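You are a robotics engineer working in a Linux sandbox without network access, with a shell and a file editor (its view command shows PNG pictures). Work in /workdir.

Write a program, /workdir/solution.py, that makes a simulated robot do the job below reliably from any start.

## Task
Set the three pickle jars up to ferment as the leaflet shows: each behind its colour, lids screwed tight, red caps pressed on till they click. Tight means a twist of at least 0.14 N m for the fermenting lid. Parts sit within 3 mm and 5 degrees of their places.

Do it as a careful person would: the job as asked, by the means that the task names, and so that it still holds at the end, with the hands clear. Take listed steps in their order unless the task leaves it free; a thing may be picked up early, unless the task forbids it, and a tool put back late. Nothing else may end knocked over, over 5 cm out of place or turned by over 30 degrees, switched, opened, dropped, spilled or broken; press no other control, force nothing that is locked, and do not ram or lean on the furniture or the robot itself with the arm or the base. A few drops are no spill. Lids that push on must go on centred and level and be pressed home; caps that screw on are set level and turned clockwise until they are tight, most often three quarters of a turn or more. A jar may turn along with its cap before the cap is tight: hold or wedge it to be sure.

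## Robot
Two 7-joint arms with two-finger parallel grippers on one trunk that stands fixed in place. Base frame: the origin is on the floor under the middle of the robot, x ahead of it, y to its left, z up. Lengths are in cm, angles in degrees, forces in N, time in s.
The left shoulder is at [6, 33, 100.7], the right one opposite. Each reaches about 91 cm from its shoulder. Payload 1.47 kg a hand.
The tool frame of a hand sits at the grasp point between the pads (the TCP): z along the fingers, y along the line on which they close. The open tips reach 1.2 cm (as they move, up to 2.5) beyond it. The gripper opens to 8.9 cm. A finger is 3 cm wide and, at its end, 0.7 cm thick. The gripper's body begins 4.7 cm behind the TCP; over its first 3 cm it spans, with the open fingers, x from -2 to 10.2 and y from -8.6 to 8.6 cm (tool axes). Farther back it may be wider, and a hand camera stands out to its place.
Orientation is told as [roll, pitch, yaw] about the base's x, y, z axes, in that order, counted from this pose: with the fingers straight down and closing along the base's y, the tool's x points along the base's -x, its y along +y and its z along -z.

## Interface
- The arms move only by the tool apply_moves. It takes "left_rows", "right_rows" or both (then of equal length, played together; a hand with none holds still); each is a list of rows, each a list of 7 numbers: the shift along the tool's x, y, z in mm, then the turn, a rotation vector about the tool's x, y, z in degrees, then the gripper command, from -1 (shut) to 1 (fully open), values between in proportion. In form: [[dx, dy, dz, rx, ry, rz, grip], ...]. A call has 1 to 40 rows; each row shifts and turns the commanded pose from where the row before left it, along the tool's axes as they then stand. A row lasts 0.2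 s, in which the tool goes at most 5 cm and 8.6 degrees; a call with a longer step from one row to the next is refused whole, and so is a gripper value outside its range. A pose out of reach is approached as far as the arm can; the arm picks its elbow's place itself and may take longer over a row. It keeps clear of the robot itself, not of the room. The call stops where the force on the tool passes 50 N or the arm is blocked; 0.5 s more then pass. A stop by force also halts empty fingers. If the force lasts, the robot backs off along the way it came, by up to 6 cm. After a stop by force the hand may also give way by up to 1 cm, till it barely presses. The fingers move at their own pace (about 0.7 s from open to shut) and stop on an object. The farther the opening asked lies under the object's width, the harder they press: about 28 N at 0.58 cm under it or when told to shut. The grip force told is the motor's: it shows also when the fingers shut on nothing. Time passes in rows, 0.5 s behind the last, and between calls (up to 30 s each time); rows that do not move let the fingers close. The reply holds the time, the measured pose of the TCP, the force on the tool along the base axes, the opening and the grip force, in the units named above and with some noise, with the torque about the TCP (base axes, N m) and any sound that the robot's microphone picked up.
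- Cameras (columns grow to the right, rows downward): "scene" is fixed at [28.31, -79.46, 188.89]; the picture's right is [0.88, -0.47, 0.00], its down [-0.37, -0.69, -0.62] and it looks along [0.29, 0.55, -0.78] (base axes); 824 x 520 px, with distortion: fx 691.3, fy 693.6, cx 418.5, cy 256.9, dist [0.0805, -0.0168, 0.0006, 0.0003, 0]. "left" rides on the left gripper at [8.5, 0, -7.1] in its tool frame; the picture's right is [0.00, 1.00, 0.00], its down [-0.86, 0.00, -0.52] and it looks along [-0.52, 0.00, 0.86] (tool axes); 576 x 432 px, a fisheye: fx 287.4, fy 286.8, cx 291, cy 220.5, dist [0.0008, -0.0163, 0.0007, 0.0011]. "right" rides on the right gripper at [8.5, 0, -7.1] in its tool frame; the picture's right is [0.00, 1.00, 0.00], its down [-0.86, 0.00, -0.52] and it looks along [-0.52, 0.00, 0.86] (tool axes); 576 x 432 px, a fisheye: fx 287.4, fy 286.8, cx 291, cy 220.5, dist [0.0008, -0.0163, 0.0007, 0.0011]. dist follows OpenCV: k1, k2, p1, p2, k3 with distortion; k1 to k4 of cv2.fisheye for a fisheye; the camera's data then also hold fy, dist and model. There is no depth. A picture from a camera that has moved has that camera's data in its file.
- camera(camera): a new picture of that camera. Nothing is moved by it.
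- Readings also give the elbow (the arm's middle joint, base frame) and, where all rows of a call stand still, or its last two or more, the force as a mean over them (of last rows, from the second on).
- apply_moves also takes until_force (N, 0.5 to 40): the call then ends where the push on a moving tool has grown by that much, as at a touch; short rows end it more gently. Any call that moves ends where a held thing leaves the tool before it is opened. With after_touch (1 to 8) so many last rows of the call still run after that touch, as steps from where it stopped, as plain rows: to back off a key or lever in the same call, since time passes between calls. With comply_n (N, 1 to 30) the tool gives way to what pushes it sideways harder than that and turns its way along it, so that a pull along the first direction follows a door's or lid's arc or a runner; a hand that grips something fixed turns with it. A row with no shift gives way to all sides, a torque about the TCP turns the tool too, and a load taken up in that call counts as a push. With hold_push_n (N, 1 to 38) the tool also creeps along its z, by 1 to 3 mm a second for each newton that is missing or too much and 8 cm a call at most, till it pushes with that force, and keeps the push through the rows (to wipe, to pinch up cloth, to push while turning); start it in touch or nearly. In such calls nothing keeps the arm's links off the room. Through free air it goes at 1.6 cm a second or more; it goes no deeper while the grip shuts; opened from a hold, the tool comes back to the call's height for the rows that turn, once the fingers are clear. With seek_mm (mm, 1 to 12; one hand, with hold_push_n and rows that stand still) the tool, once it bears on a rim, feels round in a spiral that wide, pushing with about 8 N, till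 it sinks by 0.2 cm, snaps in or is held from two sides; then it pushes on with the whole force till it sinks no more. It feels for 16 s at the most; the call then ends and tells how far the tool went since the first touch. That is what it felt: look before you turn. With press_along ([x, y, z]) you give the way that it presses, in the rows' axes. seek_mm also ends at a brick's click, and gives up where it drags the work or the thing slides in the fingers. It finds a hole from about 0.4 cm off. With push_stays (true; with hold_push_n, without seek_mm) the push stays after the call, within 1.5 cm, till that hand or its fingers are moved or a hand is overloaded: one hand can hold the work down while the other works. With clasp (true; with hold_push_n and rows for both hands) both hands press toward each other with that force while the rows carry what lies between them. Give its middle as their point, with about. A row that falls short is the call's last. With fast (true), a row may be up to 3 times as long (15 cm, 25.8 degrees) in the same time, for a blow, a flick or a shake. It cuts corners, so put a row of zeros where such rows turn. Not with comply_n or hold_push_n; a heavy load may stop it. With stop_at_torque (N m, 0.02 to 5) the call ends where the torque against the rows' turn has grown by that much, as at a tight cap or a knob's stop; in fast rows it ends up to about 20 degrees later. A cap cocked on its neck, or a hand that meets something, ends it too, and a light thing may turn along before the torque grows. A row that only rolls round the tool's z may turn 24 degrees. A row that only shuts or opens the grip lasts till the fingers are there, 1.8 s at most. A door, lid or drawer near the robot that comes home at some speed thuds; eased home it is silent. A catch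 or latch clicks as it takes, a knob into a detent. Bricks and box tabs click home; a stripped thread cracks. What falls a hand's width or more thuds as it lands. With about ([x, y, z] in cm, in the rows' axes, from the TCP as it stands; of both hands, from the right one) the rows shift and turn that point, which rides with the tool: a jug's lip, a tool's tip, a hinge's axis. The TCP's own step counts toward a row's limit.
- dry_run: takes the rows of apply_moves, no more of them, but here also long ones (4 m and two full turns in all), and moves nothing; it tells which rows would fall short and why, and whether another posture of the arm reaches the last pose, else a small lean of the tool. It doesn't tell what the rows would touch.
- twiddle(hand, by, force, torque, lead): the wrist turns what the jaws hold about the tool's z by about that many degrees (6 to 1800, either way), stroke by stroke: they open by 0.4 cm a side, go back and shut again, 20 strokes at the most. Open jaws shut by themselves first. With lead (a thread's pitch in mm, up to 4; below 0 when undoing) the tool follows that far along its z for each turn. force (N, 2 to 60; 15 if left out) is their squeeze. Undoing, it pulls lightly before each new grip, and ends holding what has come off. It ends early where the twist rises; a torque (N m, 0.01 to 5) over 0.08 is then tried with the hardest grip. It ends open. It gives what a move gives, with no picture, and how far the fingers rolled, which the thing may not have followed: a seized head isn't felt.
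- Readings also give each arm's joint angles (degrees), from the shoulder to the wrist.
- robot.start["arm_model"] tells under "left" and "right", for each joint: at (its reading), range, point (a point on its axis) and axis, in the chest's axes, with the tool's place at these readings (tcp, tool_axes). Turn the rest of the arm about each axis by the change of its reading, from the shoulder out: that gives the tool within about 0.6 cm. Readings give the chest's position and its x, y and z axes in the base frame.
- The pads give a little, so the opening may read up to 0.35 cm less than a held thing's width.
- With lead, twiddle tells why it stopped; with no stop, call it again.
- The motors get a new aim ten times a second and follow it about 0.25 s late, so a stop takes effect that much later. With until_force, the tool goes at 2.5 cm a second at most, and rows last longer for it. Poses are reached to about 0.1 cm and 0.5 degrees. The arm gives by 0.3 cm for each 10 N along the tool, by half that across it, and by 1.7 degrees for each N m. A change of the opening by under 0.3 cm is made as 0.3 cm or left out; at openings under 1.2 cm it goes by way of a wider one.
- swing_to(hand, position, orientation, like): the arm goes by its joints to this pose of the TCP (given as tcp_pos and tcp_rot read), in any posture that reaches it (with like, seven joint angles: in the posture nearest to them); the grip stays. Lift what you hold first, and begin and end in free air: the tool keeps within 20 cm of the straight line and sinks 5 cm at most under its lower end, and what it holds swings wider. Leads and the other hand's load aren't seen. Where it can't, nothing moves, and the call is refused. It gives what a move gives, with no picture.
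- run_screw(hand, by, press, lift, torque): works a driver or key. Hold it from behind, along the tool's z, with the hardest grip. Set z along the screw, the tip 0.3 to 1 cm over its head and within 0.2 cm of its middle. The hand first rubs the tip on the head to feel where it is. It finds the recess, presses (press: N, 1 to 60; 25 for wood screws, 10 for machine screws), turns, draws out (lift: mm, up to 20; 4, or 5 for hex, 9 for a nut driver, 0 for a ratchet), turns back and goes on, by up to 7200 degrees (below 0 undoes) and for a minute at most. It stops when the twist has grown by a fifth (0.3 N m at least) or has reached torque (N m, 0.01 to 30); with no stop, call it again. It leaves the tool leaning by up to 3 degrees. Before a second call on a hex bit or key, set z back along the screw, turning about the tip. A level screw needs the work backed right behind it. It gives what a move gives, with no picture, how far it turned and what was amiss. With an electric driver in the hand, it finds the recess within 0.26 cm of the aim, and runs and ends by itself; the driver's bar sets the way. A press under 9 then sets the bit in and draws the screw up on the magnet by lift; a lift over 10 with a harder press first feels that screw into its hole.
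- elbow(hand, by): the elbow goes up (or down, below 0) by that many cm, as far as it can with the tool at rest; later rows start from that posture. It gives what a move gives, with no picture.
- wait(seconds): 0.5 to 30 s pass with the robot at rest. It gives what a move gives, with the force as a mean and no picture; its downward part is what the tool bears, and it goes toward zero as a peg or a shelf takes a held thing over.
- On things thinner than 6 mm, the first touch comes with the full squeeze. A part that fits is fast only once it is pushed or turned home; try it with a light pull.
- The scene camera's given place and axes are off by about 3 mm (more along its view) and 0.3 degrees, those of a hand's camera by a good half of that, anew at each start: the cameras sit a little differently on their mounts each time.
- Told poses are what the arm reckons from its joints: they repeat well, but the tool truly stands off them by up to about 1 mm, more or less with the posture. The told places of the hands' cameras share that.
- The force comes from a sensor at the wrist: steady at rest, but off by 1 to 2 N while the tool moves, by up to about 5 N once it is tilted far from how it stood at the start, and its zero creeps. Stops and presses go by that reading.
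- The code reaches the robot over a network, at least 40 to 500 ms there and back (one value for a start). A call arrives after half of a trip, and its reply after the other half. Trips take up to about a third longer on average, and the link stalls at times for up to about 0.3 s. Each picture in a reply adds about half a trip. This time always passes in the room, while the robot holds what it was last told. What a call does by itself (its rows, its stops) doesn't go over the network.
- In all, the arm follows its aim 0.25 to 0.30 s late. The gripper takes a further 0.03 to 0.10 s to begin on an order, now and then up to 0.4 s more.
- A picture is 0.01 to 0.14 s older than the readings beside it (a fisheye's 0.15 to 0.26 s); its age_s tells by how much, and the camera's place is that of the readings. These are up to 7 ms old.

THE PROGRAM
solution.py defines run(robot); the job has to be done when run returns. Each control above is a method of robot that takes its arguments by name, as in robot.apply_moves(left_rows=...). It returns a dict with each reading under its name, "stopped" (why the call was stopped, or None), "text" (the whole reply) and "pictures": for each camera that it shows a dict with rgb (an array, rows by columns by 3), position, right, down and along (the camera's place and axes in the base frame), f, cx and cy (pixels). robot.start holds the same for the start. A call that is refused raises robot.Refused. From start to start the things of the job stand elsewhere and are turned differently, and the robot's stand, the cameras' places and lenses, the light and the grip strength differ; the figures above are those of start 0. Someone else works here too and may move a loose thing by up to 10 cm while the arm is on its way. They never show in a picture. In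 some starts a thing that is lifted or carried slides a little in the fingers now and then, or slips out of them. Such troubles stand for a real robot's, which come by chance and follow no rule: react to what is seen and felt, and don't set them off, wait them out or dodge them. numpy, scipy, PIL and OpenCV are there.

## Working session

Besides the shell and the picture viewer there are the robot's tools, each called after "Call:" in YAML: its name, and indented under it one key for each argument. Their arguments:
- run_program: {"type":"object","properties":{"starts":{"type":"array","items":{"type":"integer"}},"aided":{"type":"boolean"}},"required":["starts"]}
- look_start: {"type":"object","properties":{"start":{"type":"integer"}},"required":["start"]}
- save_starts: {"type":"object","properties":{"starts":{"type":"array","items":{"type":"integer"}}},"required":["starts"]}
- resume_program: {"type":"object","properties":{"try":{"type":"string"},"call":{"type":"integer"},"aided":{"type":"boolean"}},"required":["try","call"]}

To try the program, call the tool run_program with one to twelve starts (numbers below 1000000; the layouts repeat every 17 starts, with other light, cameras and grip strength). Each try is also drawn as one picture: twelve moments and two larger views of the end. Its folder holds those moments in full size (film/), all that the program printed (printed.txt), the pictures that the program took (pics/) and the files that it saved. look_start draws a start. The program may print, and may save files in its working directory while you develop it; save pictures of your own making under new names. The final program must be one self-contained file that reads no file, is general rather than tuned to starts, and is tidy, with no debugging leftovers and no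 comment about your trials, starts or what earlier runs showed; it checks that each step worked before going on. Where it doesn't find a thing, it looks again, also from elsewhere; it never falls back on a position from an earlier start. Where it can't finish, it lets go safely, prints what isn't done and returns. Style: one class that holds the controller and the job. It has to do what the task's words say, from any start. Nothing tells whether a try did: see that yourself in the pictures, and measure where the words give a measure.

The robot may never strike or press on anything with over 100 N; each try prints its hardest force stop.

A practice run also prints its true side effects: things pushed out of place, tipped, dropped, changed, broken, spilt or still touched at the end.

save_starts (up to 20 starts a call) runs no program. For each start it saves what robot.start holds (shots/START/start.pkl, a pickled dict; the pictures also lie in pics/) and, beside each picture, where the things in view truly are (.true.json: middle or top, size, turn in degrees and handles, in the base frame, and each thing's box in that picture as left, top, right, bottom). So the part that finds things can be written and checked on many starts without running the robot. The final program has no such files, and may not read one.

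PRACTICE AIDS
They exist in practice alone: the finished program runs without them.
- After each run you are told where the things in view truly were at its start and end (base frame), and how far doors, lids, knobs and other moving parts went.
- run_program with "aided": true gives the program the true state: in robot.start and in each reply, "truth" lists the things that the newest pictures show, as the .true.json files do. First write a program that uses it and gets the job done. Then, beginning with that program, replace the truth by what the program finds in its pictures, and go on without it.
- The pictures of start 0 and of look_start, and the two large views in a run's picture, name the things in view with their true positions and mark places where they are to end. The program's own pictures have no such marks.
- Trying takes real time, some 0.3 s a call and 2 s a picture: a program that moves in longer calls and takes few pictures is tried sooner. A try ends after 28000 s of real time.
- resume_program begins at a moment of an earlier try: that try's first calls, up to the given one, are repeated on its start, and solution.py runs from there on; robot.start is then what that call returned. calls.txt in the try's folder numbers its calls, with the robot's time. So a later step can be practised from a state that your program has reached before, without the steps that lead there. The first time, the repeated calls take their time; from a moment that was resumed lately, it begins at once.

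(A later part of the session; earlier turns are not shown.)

View /workdir/dev/m0.png

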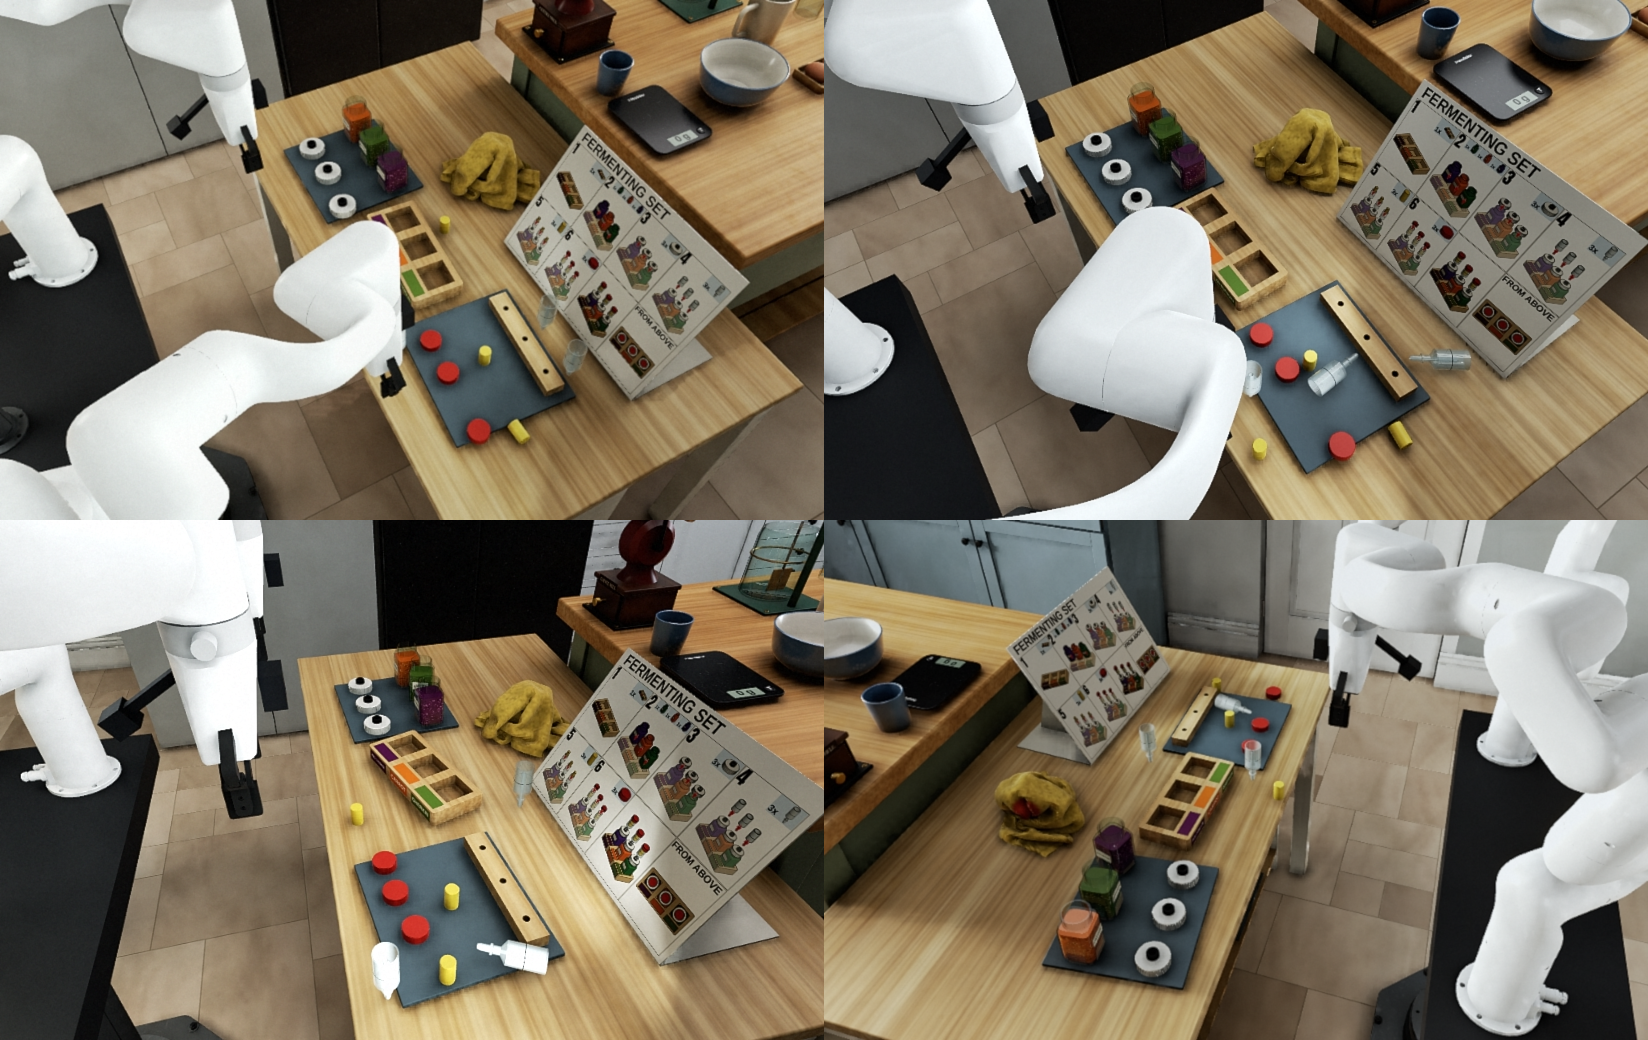

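View /workdir/dev/m1.png

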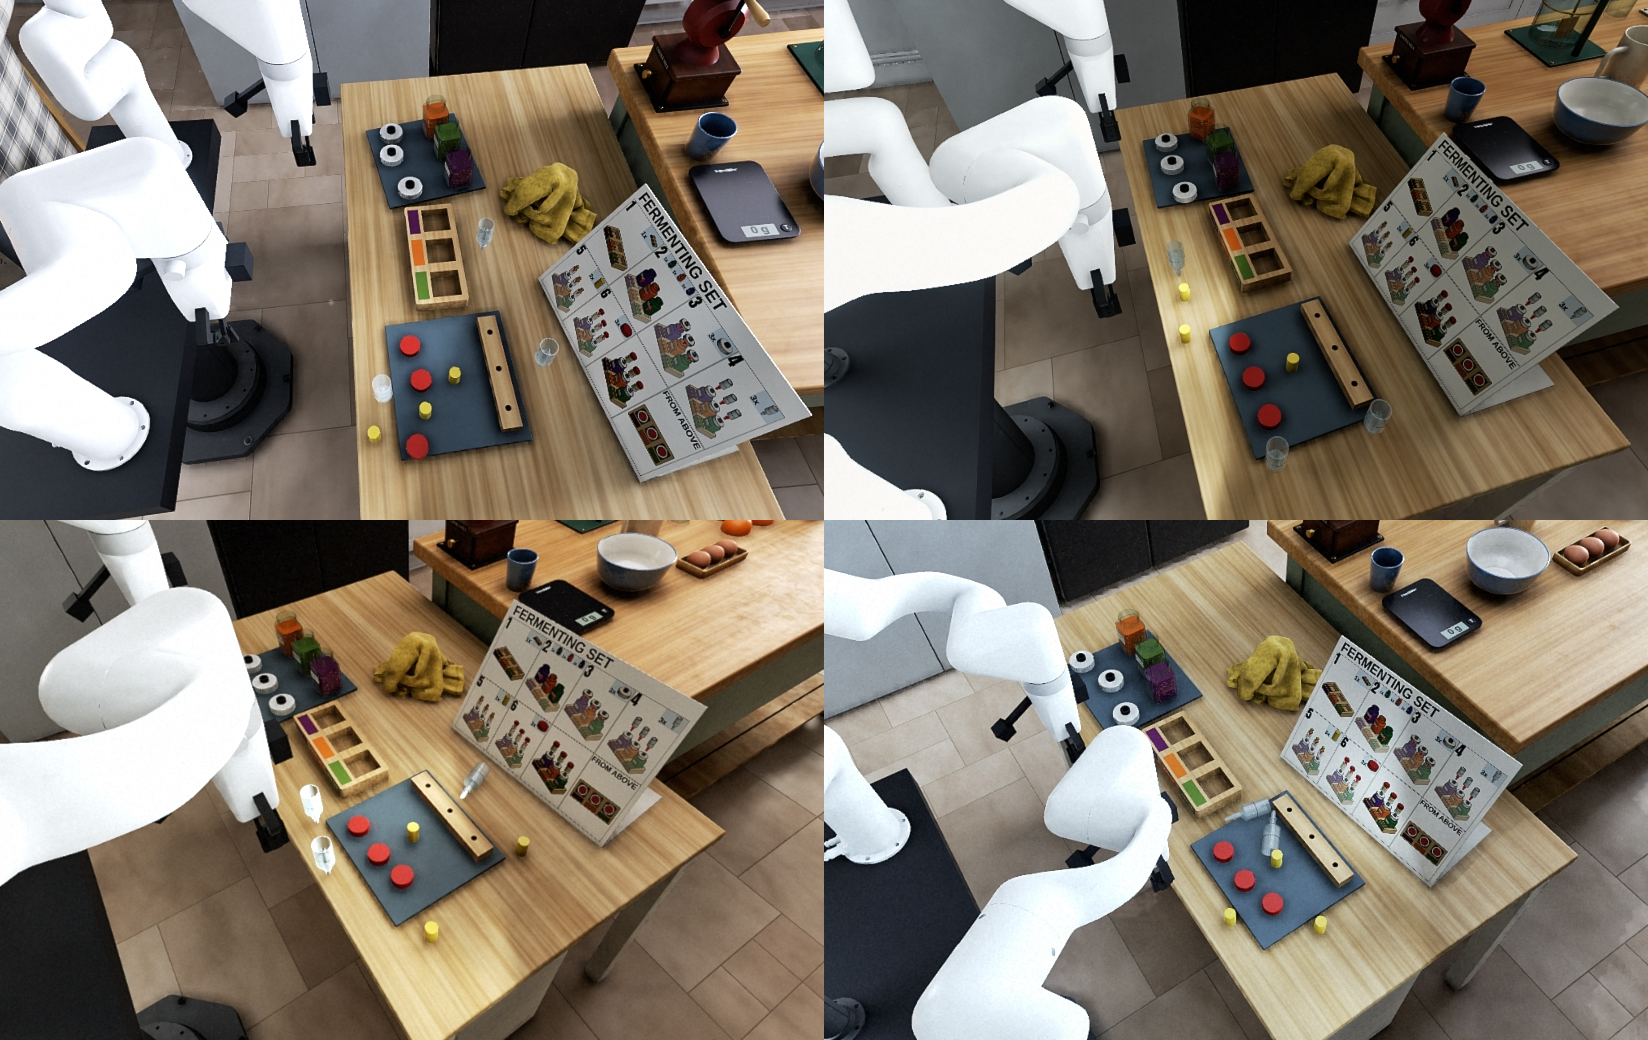

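View /workdir/dev/m2.png

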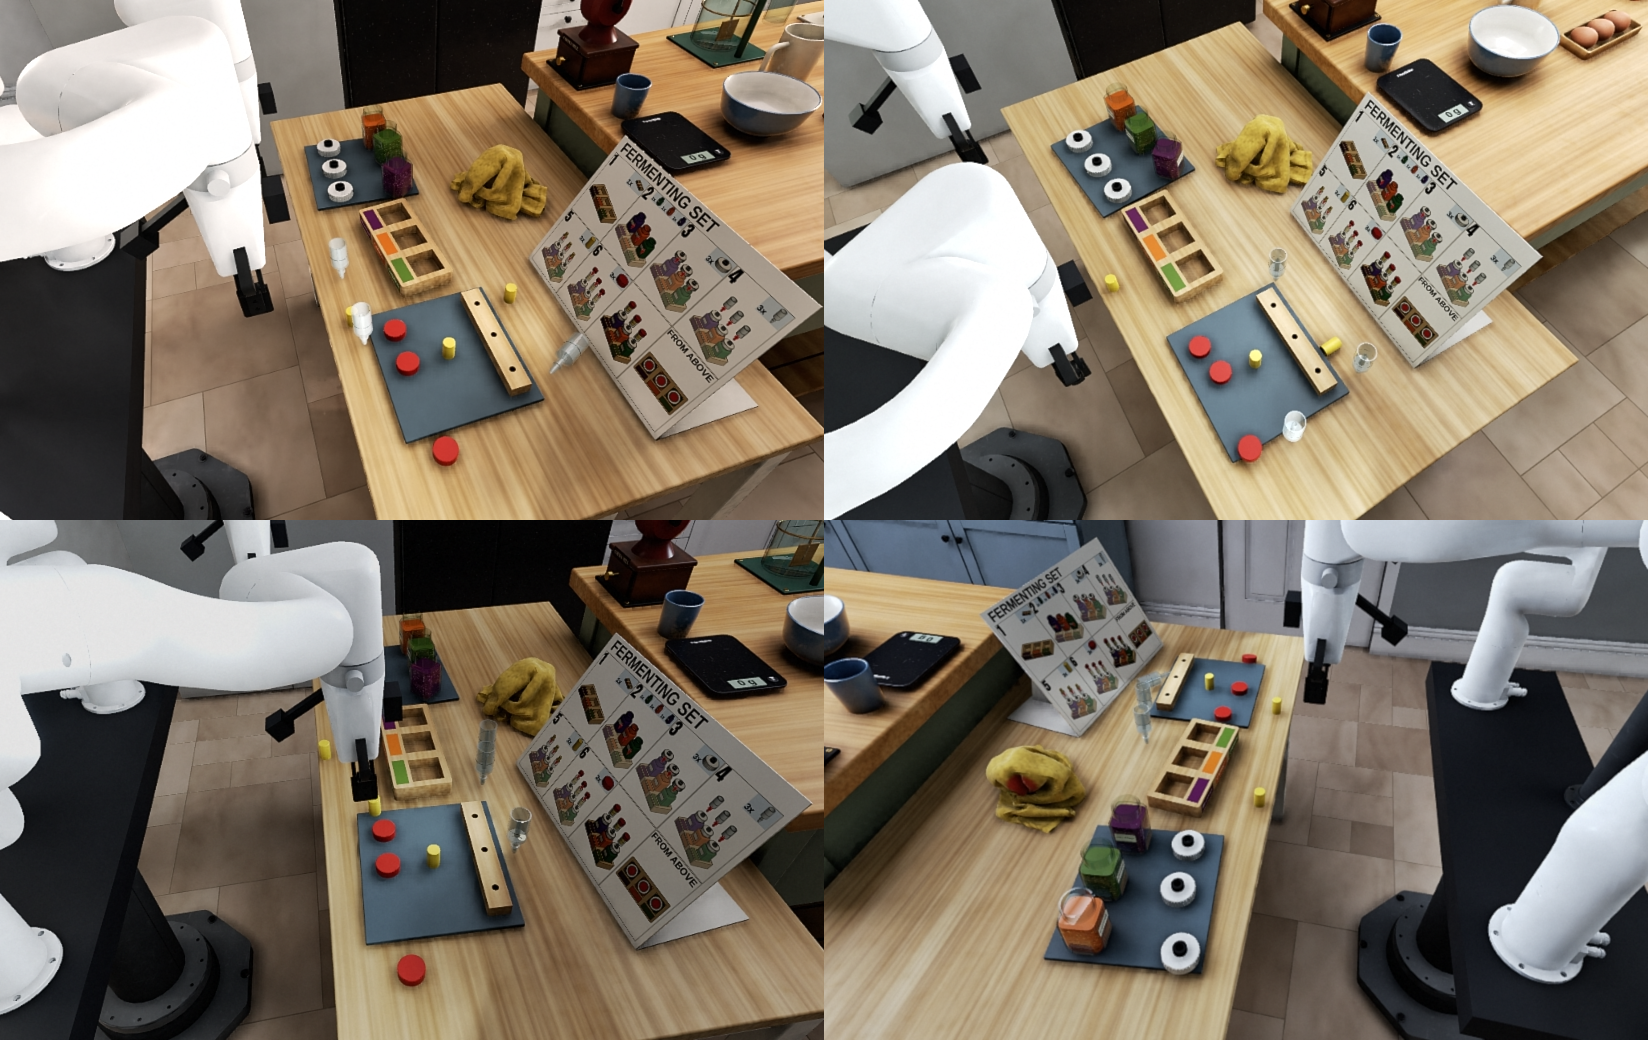

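View /workdir/dev/m3.png

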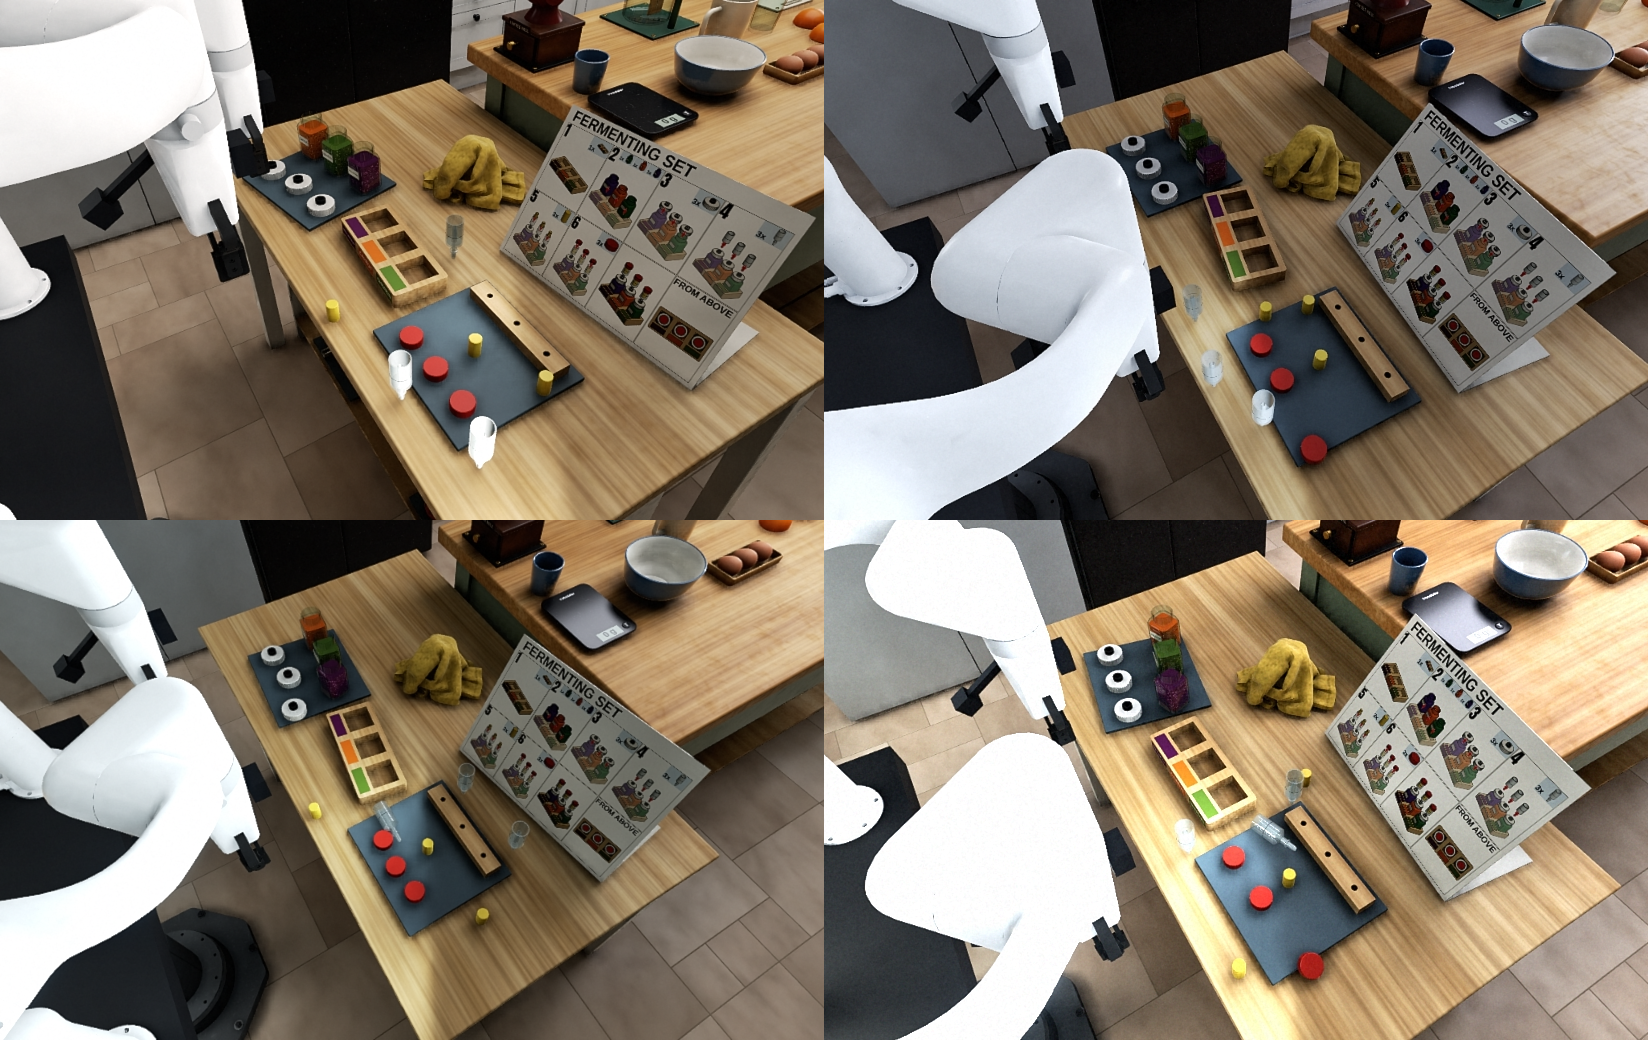

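```bash
cd /workdir; cat > dev/base.py <<'E'
import numpy as np, cv2, pickle
from scipy.spatial.transform import Rotation as Rot
R0=np.diag([-1.,1.,-1.])
def rot(rpy): return Rot.from_euler('xyz',rpy,degrees=True).as_matrix()@R0
def rpy(R): return Rot.from_matrix(R@R0).as_euler('xyz',degrees=True)
CAM=np.array([8.5,0,-7.1])
class B:
    def __init__(s,robot):
        s.r=robot; s.last=robot.start; s.grip={'left':1.,'right':1.}; s.n=0
    def pose(s,h): return np.array(s.last[h+'_tcp_pos']),rot(s.last[h+'_tcp_rot'])
    def move(s,h,p,R=None,grip=None,v=3.,w=8.,**kw):
        p0,Ra=s.pose(h); p=np.array(p,float); R=Ra if R is None else R
        if grip is not None: s.grip[h]=grip
        rv=Rot.from_matrix(Ra.T@R).as_rotvec()
        n=int(max(1,np.ceil(np.linalg.norm(p-p0)/v),np.ceil(np.degrees(np.linalg.norm(rv))/w)))
        rows=[];Rc=Ra
        for i in range(n):
            rows.append([*(Rc.T@(p-p0)/n*10),*np.degrees(rv/n),s.grip[h]]); Rc=Rc@Rot.from_rotvec(rv/n).as_matrix()
        for i in range(0,n,40):
            s.last=s.r.apply_moves(**{h+'_rows':[[float(x) for x in r] for r in rows[i:i+40]]},**kw)
            if s.last['stopped']: break
        L=s.last
        print('move',h,np.round(p,2),np.round(rpy(R),1),'->',L[h+'_tcp_pos'],L[h+'_tcp_rot'],'F',L[h+'_contact_force'],'T',L[h+'_ft_torque'],'w',L[h+'_width'],L[h+'_grasp_force'],L['stopped'],L['time'],list(L['pictures']))
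        return L
    def cam(s,c):
        L=s.r.camera(camera=c); s.n+=1
        pickle.dump(dict(L,pose={h:s.pose(h) for h in('left','right')}),open(f'cam{s.n:03d}.pkl','wb'))
        return L
E
cat dev/base.py > solution.py; cat >> solution.py <<'E'
def run(robot):
    b=B(robot)
    print([a for a in dir(robot) if not a.startswith('_')])
    L=b.move('right',[66,-20,103],rot([0,-30,0])); print(L['text']); print(L.keys())
    L=b.cam('right'); print(L['text']); print(L.keys())
    for y in (-6,-18,-30):
        b.move('right',[80,y,103],rot([0,-35,0])); b.cam('right')
    for y in (-30,-18,-6):
        b.move('right',[78,y,94],rot([0,-30,0])); b.cam('right')
    b.move('right',[70,-27,100],rot([0,0,0])); b.cam('right')
    b.move('right',[80,-27,87],rot([0,0,0])); b.cam('right')
    b.move('right',[70,-27,82],rot([0,0,0])); b.cam('right')
    b.move('right',[66,-41,82],rot([0,0,0])); b.cam('right')
    b.move('right',[60,-41,100],rot([0,0,0])); b.cam('right')
    b.move('left',[70,1,95],rot([0,0,0])); b.cam('left')
    b.move('left',[70,1,83],rot([0,0,0])); b.cam('left')
    b.move('left',[70,1,95],rot([0,0,0]))
    b.move('left',[72,30,95],rot([0,0,0])); b.cam('left')
    b.move('left',[75.5,30.7,89],rot([0,0,0])); b.cam('left')
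    b.move('left',[63.5,30.6,89],rot([0,0,0]))
    b.move('left',[63.5,30.6,82],rot([0,0,0])); b.cam('left')
    b.move('left',[63.5,30.6,84],rot([0,-40,0])); b.cam('left')
    b.move('left',[55,30.6,81],rot([0,-40,0])); b.cam('left')
    b.move('left',[55,30.6,100],rot([0,0,0]))
    b.cam('scene')
    print(robot.dry_run(left_rows=[[-400,0,0,0,0,0,1]]))
E
```

```text
(no output)
```

Call:
run_program:
  starts: [0]
  aided: true

```text
start 0: the program ran to its end; ended at 48 s after 43 calls; force stops 0; side effects: none; picture: runs/002_start0/film.png
truly, at the start (base frame, cm): jar stand middle [70.0, 0.9, 75.7], turned -93.0 degrees; red cabbage jar middle [75.6, 21.5, 80.0], turned -89.0 degrees; airlock middle [56.6, -18.3, 78.7], turned -41.0 degrees; airlock float middle [79.6, 4.5, 75.8], turned -83.0 degrees; carrot jar middle [75.4, 39.9, 80.0], turned -89.0 degrees; airlock middle [84.2, -26.4, 78.7], turned 172.0 degrees; airlock float middle [70.1, -27.6, 76.8], turned -94.0 degrees; gherkin jar middle [75.5, 30.7, 80.0], turned -89.0 degrees; airlock middle [83.0, -36.7, 78.7], turned -30.0 degrees; airlock float middle [68.2, -42.4, 75.0], turned -178.0 degrees; fermenting lid middle [63.4, 39.8, 76.3], turned -89.0 degrees; dust cap middle [63.1, -19.6, 75.7], turned -94.0 degrees; fermenting lid middle [63.5, 30.6, 76.3], turned -89.0 degrees; dust cap middle [62.6, -27.1, 75.7], turned -94.0 degrees; fermenting lid middle [62.3, 19.7, 76.3], turned -163.0 degrees; dust cap middle [61.8, -39.4, 75.7], turned -78.0 degrees
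truly, at the end (base frame, cm): jar stand middle [70.0, 0.9, 75.7], turned -93.0 degrees; red cabbage jar middle [75.6, 21.5, 80.0], turned -89.0 degrees; airlock middle [56.6, -18.3, 78.7], turned -41.0 degrees; airlock float middle [79.6, 4.5, 75.8], turned -83.0 degrees; carrot jar middle [75.4, 39.9, 80.0], turned -89.0 degrees; airlock middle [84.2, -26.4, 78.7], turned 172.0 degrees; airlock float middle [67.8, -32.6, 76.8], turned -92.0 degrees; gherkin jar middle [75.5, 30.7, 80.0], turned -89.0 degrees; airlock middle [83.0, -36.7, 78.7], turned -30.0 degrees; airlock float middle [68.2, -42.4, 75.0], turned -178.0 degrees; fermenting lid middle [63.4, 39.8, 76.3], turned -89.0 degrees; dust cap middle [63.1, -19.6, 75.7], turned -94.0 degrees; fermenting lid middle [63.5, 30.6, 76.3], turned -89.0 degrees; dust cap middle [62.6, -27.1, 75.7], turned -94.0 degrees; fermenting lid middle [62.3, 19.7, 76.3], turned -163.0 degrees; dust cap middle [61.8, -39.4, 75.7], turned -78.0 degrees
 would fall short: row 1 (row 1: joint 1 at its end (1 is at the shoulder); short by 21.2 cm and 0.0 degrees; no clear posture reaches the last pose from here)', 'left hand would fall short': 'row 1 (row 1: joint 1 at its end (1 is at the shoulder); short by 21.2 cm and 0.0 degrees; no clear posture reaches the last pose from here)', 'truth': [{'name': 'jar stand', 'centre': [70.0, 0.9, 75.7], 'size': [25.0, 11.0, 3.4], 'yaw': -93.0, 'tilt': 0, 'foot_top_z': [74.0, 77.4]}, {'name': 'red cabbage jar', 'centre': [75.6, 21.5, 80.0], 'size': [5.8, 5.8, 10.0], 'yaw': -89.0, 'tilt': 0, 'foot_top_z': [75.0, 85.0]}, {'name': 'airlock', 'centre': [56.6, -18.3, 78.7], 'size': [3.4, 3.4, 9.4], 'yaw': -41.0, 'tilt': 0, 'foot_top_z': [74.0, 83.4]}, {'name': 'airlock float', 'centre': [79.6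, 4.5, 75.8], 'size': [2.2, 2.2, 3.6], 'yaw': -83.0, 'tilt': 0, 'foot_top_z': [74.0, 77.6]}, {'name': 'carrot jar', 'centre': [75.4, 39.9, 80.0], 'size': [5.8, 5.8, 10.0], 'yaw': -89.0, 'tilt': 0, 'foot_top_z': [75.0, 85.0]}, {'name': 'airlock', 'centre': [84.2, -26.4, 78.7], 'size': [3.4, 3.4, 9.4], 'yaw': 172.0, 'tilt': 0, 'foot_top_z': [74.0, 83.4]}, {'name': 'airlock float', 'centre': [67.8, -32.6, 76.8], 'size': [2.2, 2.2, 3.6], 'yaw': -92.0, 'tilt': 0, 'foot_top_z': [75.0, 78.6]}, {'name': 'gherkin jar', 'centre': [75.5, 30.7, 80.0], 'size': [5.8, 5.8, 10.0], 'yaw': -89.0, 'tilt': 0, 'foot_top_z': [75.0, 85.0]}, {'name': 'airlock', 'centre': [83.0, -36.7, 78.7], 'size': [3.4, 3.4, 9.4], 'yaw': -30.0, 'tilt': 0, 'foot_top_z': [74.0, 83.4]}, {'name': 'airlock float', 'centre': [68.2, -42.4, 75.0], 'size': [2.2, 2.2, 3.6], 'yaw': -178.0, 'tilt': 90, 'foot_top_z': [73.6, 76.5]}, {'name': 'fermenting lid', 'centre': [63.4, 39.8, 76.3], 'size': [5.8, 5.8, 2.7], 'yaw': -89.0, 'tilt': 0, 'foot_top_z': [75.0, 77.7]}, {'name': 'dust cap', 'centre': [63.1, -19.6, 75.7], 'size': [4.0, 4.0, 1.5], 'yaw': -94.0, 'tilt': 0, 'foot_top_z': [75.0, 76.5]}, {'name': 'fermenting lid', 'centre': [63.5, 30.6, 76.3], 'size': [5.8, 5.8, 2.7], 'yaw': -89.0, 'tilt': 0, 'foot_top_z': [75.0, 77.7]}, {'name': 'dust cap', 'centre': [62.6, -27.1, 75.7], 'size': [4.0, 4.0, 1.5], 'yaw': -94.0, 'tilt': 0, 'foot_top_z': [75.0, 76.5]}, {'name': 'fermenting lid', 'centre': [62.3, 19.7, 76.3], 'size': [5.8, 5.8, 2.7], 'yaw': -163.0, 'tilt': 0, 'foot_top_z': [75.0, 77.7]}, {'name': 'dust cap', 'centre': [61.8, -39.4, 75.7], 'size': [4.0, 4.0, 1.5], 'yaw': -78.0, 'tilt': 0, 'foot_top_z': [75.0, 76.5]}], 'pictures': {}}
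```

```bash
cd /workdir; ls runs/002_start0 runs/002_start0/*/; cut -c1-330 runs/002_start0/printed.txt | head -70; head -20 runs/002_start0/calls.txt | cut -c1-200
```

```text
runs/002_start0:
calls.txt
cam001.pkl
cam002.pkl
cam003.pkl
cam004.pkl
cam005.pkl
cam006.pkl
cam007.pkl
cam008.pkl
cam009.pkl
cam010.pkl
cam011.pkl
cam012.pkl
cam013.pkl
cam014.pkl
cam015.pkl
cam016.pkl
cam017.pkl
cam018.pkl
cam019.pkl
cam020.pkl
film
film.png
pics
printed.txt
solution.py

runs/002_start0/film/:
00_0s.png
01_5s.png
02_11s.png
03_16s.png
04_22s.png
05_28s.png
06_28s.png
07_33s.png
08_38s.png
09_44s.png
10_48s.png
11_48s.png

runs/002_start0/pics/:
000_left.json
000_left.png
000_right.json
000_right.png
000_scene.json
000_scene.png
002_right.json
002_right.png
005_right.json
005_right.png
007_right.json
007_right.png
009_right.json
009_right.png
012_right.json
012_right.png
014_right.json
014_right.png
017_right.json
017_right.png
019_right.json
019_right.png
022_right.json
022_right.png
024_right.json
024_right.png
026_right.json
026_right.png
029_right.json
029_right.png
031_left.json
031_left.png
034_left.json
034_left.png
037_left.json
037_left.png
040_left.json
040_left.png
043_left.json
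043_left.png
046_left.json
046_left.png
048_left.json
048_left.png
050_scene.json
050_scene.png
['Refused', 'start']
move right [ 66. -20. 103.] [  0. -30.   0.] -> [65.97, -20.05, 103.02] [-0.1, -30.0, -0.2] F [0.3, 0.3, 0.2] T [-0.06, 0.08, -0.01] w 8.88 0.3 None 2.2 []
time: 2.2
left_tcp_pos: [43.86, 14.79, 104.87]
left_tcp_rot: [0.1, -0.2, -0.1]
left_contact_force: [0.2, -0.1, -0.4]
left_ft_torque: [0.01, 0.03, 0.0]
left_width: 8.88
left_grasp_force: 0.0
left_joint angles: [40.4, -11.9, -13.1, 115.8, -2.9, 75.7, -151.9]
left_elbow: [6.01, 34.6, 130.4]
right_tcp_pos: [65.97, -20.05, 103.02]
right_tcp_rot: [-0.1, -30.0, -0.2]
right_contact_force: [0.3, 0.3, 0.2]
right_ft_torque: [-0.06, 0.08, -0.01]
right_width: 8.88
right_grasp_force: 0.3
right_joint angles: [130.8, -17.3, -110.8, 107.9, -37.4, 41.2, -141.6]
right_elbow: [16.6, -37.71, 128.1]
right joints allow a turn about the tool's z of: [330.0, -40.0]
chest position: [-0.0, -0.01, 100.71]
chest axes: [[1.0, 0.0001, 0.0], [-0.0001, 1.0, 0.0], [0.0, 0.0, 1.0]]
dict_keys(['stopped', 'text', 'time', 'left_tcp_pos', 'left_tcp_rot', 'left_contact_force', 'left_ft_torque', 'left_width', 'left_grasp_force', 'left_joint angles', 'left_elbow', 'right_tcp_pos', 'right_tcp_rot', 'right_contact_force', 'right_ft_torque', 'right_width', 'right_grasp_force', 'right_joint angles', 'right_elbow', "r
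taken
dict_keys(['stopped', 'text', 'taken', 'truth', 'pictures'])
move right [ 80.  -6. 103.] [  0. -35.   0.] -> [79.99, -6.1, 103.07] [0.3, -35.0, 0.1] F [0.1, 0.0, 0.1] T [-0.02, 0.06, -0.01] w 8.88 0.1 None 5.2 []
move right [ 80. -18. 103.] [  0. -35.   0.] -> [79.99, -17.82, 103.0] [0.1, -35.0, -0.1] F [0.0, 0.5, 0.2] T [-0.08, 0.04, -0.03] w 8.88 0.0 None 7.5 []
move right [ 80. -30. 103.] [  0. -35.   0.] -> [79.95, -30.01, 102.96] [0.1, -35.0, -0.1] F [0.3, 0.1, 0.1] T [-0.03, 0.09, -0.01] w 8.88 0.0 None 9.4 []
move right [ 78. -30.  94.] [  0. -30.   0.] -> [78.02, -30.06, 94.04] [-0.4, -30.2, 0.0] F [0.1, 0.1, 0.1] T [-0.03, 0.06, 0.0] w 8.88 0.1 None 11.0 []
move right [ 78. -18.  94.] [  0. -30.   0.] -> [77.99, -18.09, 94.01] [0.1, -29.7, 0.0] F [0.2, 0.4, 0.0] T [-0.07, 0.05, -0.03] w 8.88 0.1 None 13.6 []
move right [78. -6. 94.] [  0. -30.   0.] -> [77.98, -6.04, 93.98] [-0.1, -29.9, 0.3] F [0.2, 0.3, 0.1] T [-0.05, 0.06, -0.02] w 8.88 0.0 None 16.1 []
move right [ 70. -27. 100.] [0. 0. 0.] -> [69.91, -26.79, 99.98] [0.0, 0.0, -0.1] F [0.0, 0.1, 0.2] T [-0.02, 0.0, 0.0] w 8.88 0.1 None 19.2 []
move right [ 80. -27.  87.] [0. 0. 0.] -> [76.43, -27.03, 91.25] [-0.1, -0.4, 0.1] F [-0.2, 0.2, -0.1] T [-0.02, -0.02, 0.0] w 8.88 0.0 None 22.0 []
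move right [ 70. -27.  82.] [0. 0. 0.] -> [69.99, -27.04, 82.05] [-0.1, -0.2, -0.1] F [0.0, -0.1, 0.1] T [0.0, 0.01, 0.01] w 8.88 0.0 None 23.8 []
move right [ 66. -41.  82.] [0. 0. 0.] -> [66.05, -41.0, 81.95] [0.1, 0.1, 0.0] F [0.0, 0.0, -0.1] T [0.0, 0.01, 0.01] w 8.88 0.1 None 25.7 []
move right [ 60. -41. 100.] [0. 0. 0.] -> [59.98, -41.08, 99.99] [0.1, 0.1, -0.1] F [0.2, -0.2, -0.2] T [0.01, 0.04, 0.01] w 8.88 0.1 None 27.9 []
move left [70.  1. 95.] [0. 0. 0.] -> [68.15, 1.92, 95.51] [0.0, -0.1, -0.1] F [0.3, -0.3, -0.2] T [0.03, 0.04, -0.01] w 8.88 0.0 None 31.1 []
move left [70.  1. 83.] [0. 0. 0.] -> [69.95, 1.07, 82.95] [0.1, 0.0, -0.1] F [0.0, 0.1, -0.7] T [-0.02, 0.0, 0.0] w 8.88 0.1 None 33.0 []
move left [70.  1. 95.] [0. 0. 0.] -> [69.93, 1.04, 87.74] [0.0, -0.1, -0.1] F [0.2, -0.1, -0.4] T [0.02, 0.04, -0.02] w 8.88 0.1 None 34.3 []
move left [72. 30. 95.] [0. 0. 0.] -> [71.82, 29.8, 95.01] [-0.3, -0.1, -0.1] F [-0.3, -1.2, -0.3] T [0.13, -0.04, -0.01] w 8.88 0.0 None 37.0 []
move left [75.5 30.7 89. ] [0. 0. 0.] -> [75.51, 31.04, 88.97] [0.3, 0.3, 0.2] F [0.3, -0.5, -0.4] T [0.07, 0.05, -0.01] w 8.88 0.1 None 38.5 []
move left [63.5 30.6 89. ] [0. 0. 0.] -> [63.51, 30.54, 89.05] [0.1, -0.1, 0.1] F [-0.2, -0.2, 0.2] T [0.03, -0.03, -0.01] w 8.88 0.1 None 40.4 []
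move left [63.5 30.6 82. ] [0. 0. 0.] -> [63.51, 30.55, 81.96] [-0.2, -0.2, 0.1] F [0.1, 0.0, 0.3] T [0.0, 0.02, 0.0] w 8.88 0.0 None 41.6 []
move left [63.5 30.6 84. ] [  0. -40.   0.] -> [63.51, 30.63, 83.95] [-0.1, -39.7, 0.1] F [0.6, -1.9, -1.2] T [0.19, -0.06, 0.19] w 8.88 0.1 None 43.5 []
move left [55.  30.6 81. ] [  0. -40.   0.] -> [55.03, 30.61, 81.02] [0.1, -40.3, -0.1] F [0.8, -2.2, -1.3] T [0.23, -0.02, 0.22] w 8.88 0.1 None 45.1 []
move left [ 55.   30.6 100. ] [0. 0. 0.] -> [55.06, 30.54, 100.02] [-0.2, -0.1, -0.3] F [0.4, -0.4, -0.3] T [0.05, 0.06, -0.01] w 8.88 0.1 None 48.0 []
{'stopped': None, 'text': 'left hand would fall short: row 1 (row 1: joint 1 at its end (1 is at the shoulder); short by 21.2 cm and 0.0 degrees; no clear posture reaches the last pose from here)', 'left hand would fall short': 'row 1 (row 1: joint 1 at its end (1 is at the shoulder); short by 21.2 cm and 0.0 degrees; no clear p
1 2.2 s apply_moves
2 2.3 s camera
3 5.2 s apply_moves
4 5.3 s camera
5 7.5 s apply_moves
6 7.6 s camera
7 9.4 s apply_moves
8 9.5 s camera
9 11.0 s apply_moves
10 11.1 s camera
11 13.6 s apply_moves
12 13.7 s camera
13 16.1 s apply_moves
14 16.2 s camera
15 19.2 s apply_moves
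16 19.3 s camera
17 22.0 s apply_moves
18 22.1 s camera
19 23.8 s apply_moves
20 23.9 s camera
```

```bash
cd /workdir; cat > dev/mont.py <<'E'
import sys
from PIL import Image
out=sys.argv[1]; cols=int(sys.argv[2]); sc=float(sys.argv[3]); fs=sys.argv[4:]
crop=None
if fs[0].startswith('crop='): crop=tuple(map(int,fs[0][5:].split(','))); fs=fs[1:]
ims=[Image.open(f).convert('RGB') for f in fs]
if crop: ims=[i.crop(crop) for i in ims]
ims=[i.resize((int(i.width*sc),int(i.height*sc)),Image.BICUBIC) for i in ims]
w=max(i.width for i in ims);h=max(i.height for i in ims)
W=Image.new('RGB',(w*cols,h*((len(ims)+cols-1)//cols)))
for k,i in enumerate(ims): W.paste(i,(w*(k%cols),h*(k//cols)))
W.save(out)
E
P=runs/002_start0/pics; python3 dev/mont.py dev/a.png 2 1.5 $P/005_right.png $P/007_right.png $P/014_right.png $P/017_right.png; python3 -c "
from PIL import Image
Image.open('dev/a.png').rotate(180).save('dev/a.png')"
```

```text
(no output)
```

View /workdir/dev/a.png

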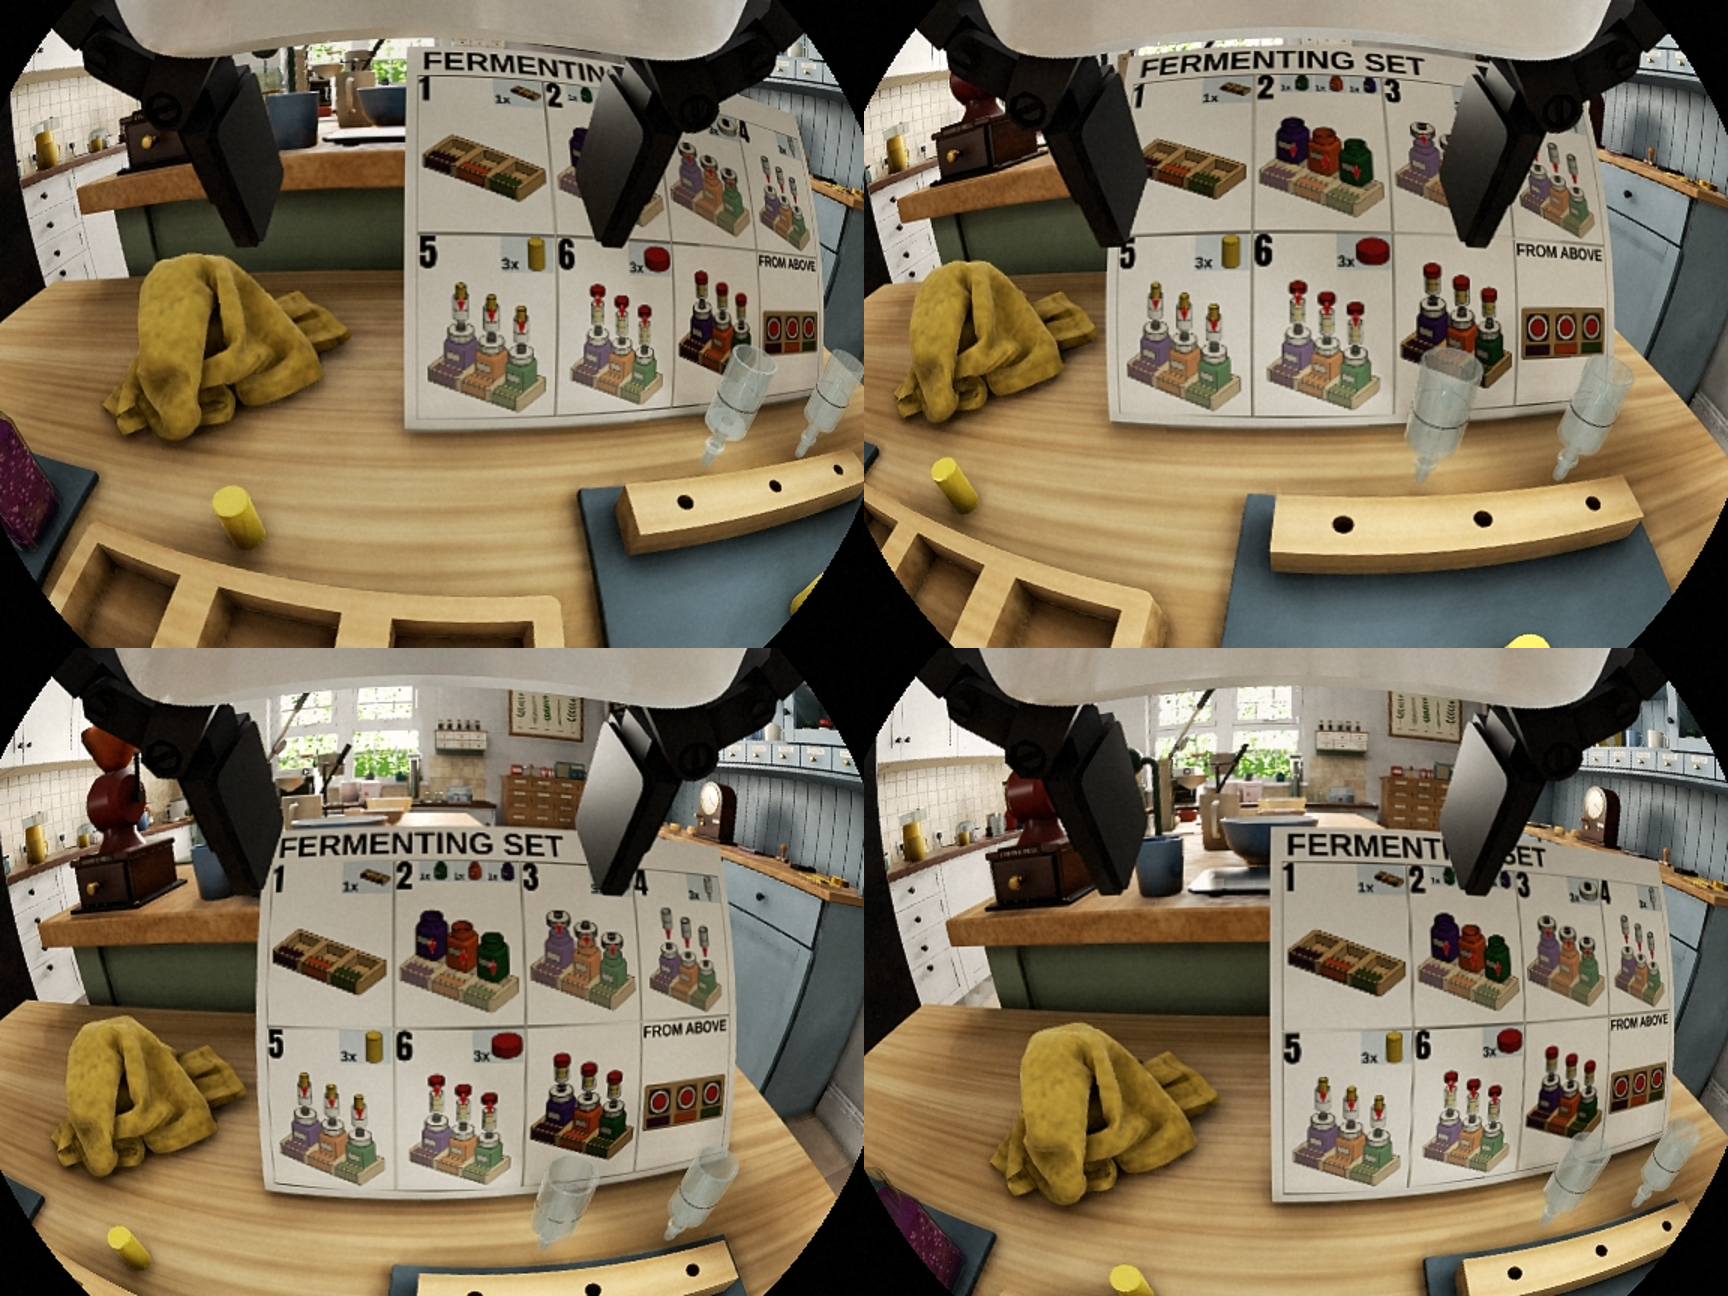

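```bash
cd /workdir; P=runs/002_start0/pics; python3 dev/mont.py dev/a.png 2 1.5 $P/019_right.png $P/022_right.png $P/024_right.png $P/026_right.png;  python3 dev/mont.py dev/b.png 2 1.5 $P/031_left.png $P/034_left.png $P/037_left.png $P/040_left.png; python3 dev/mont.py dev/c.png 2 1.5 $P/043_left.png $P/046_left.png $P/048_left.png $P/029_right.png
```

```text
(no output)
```

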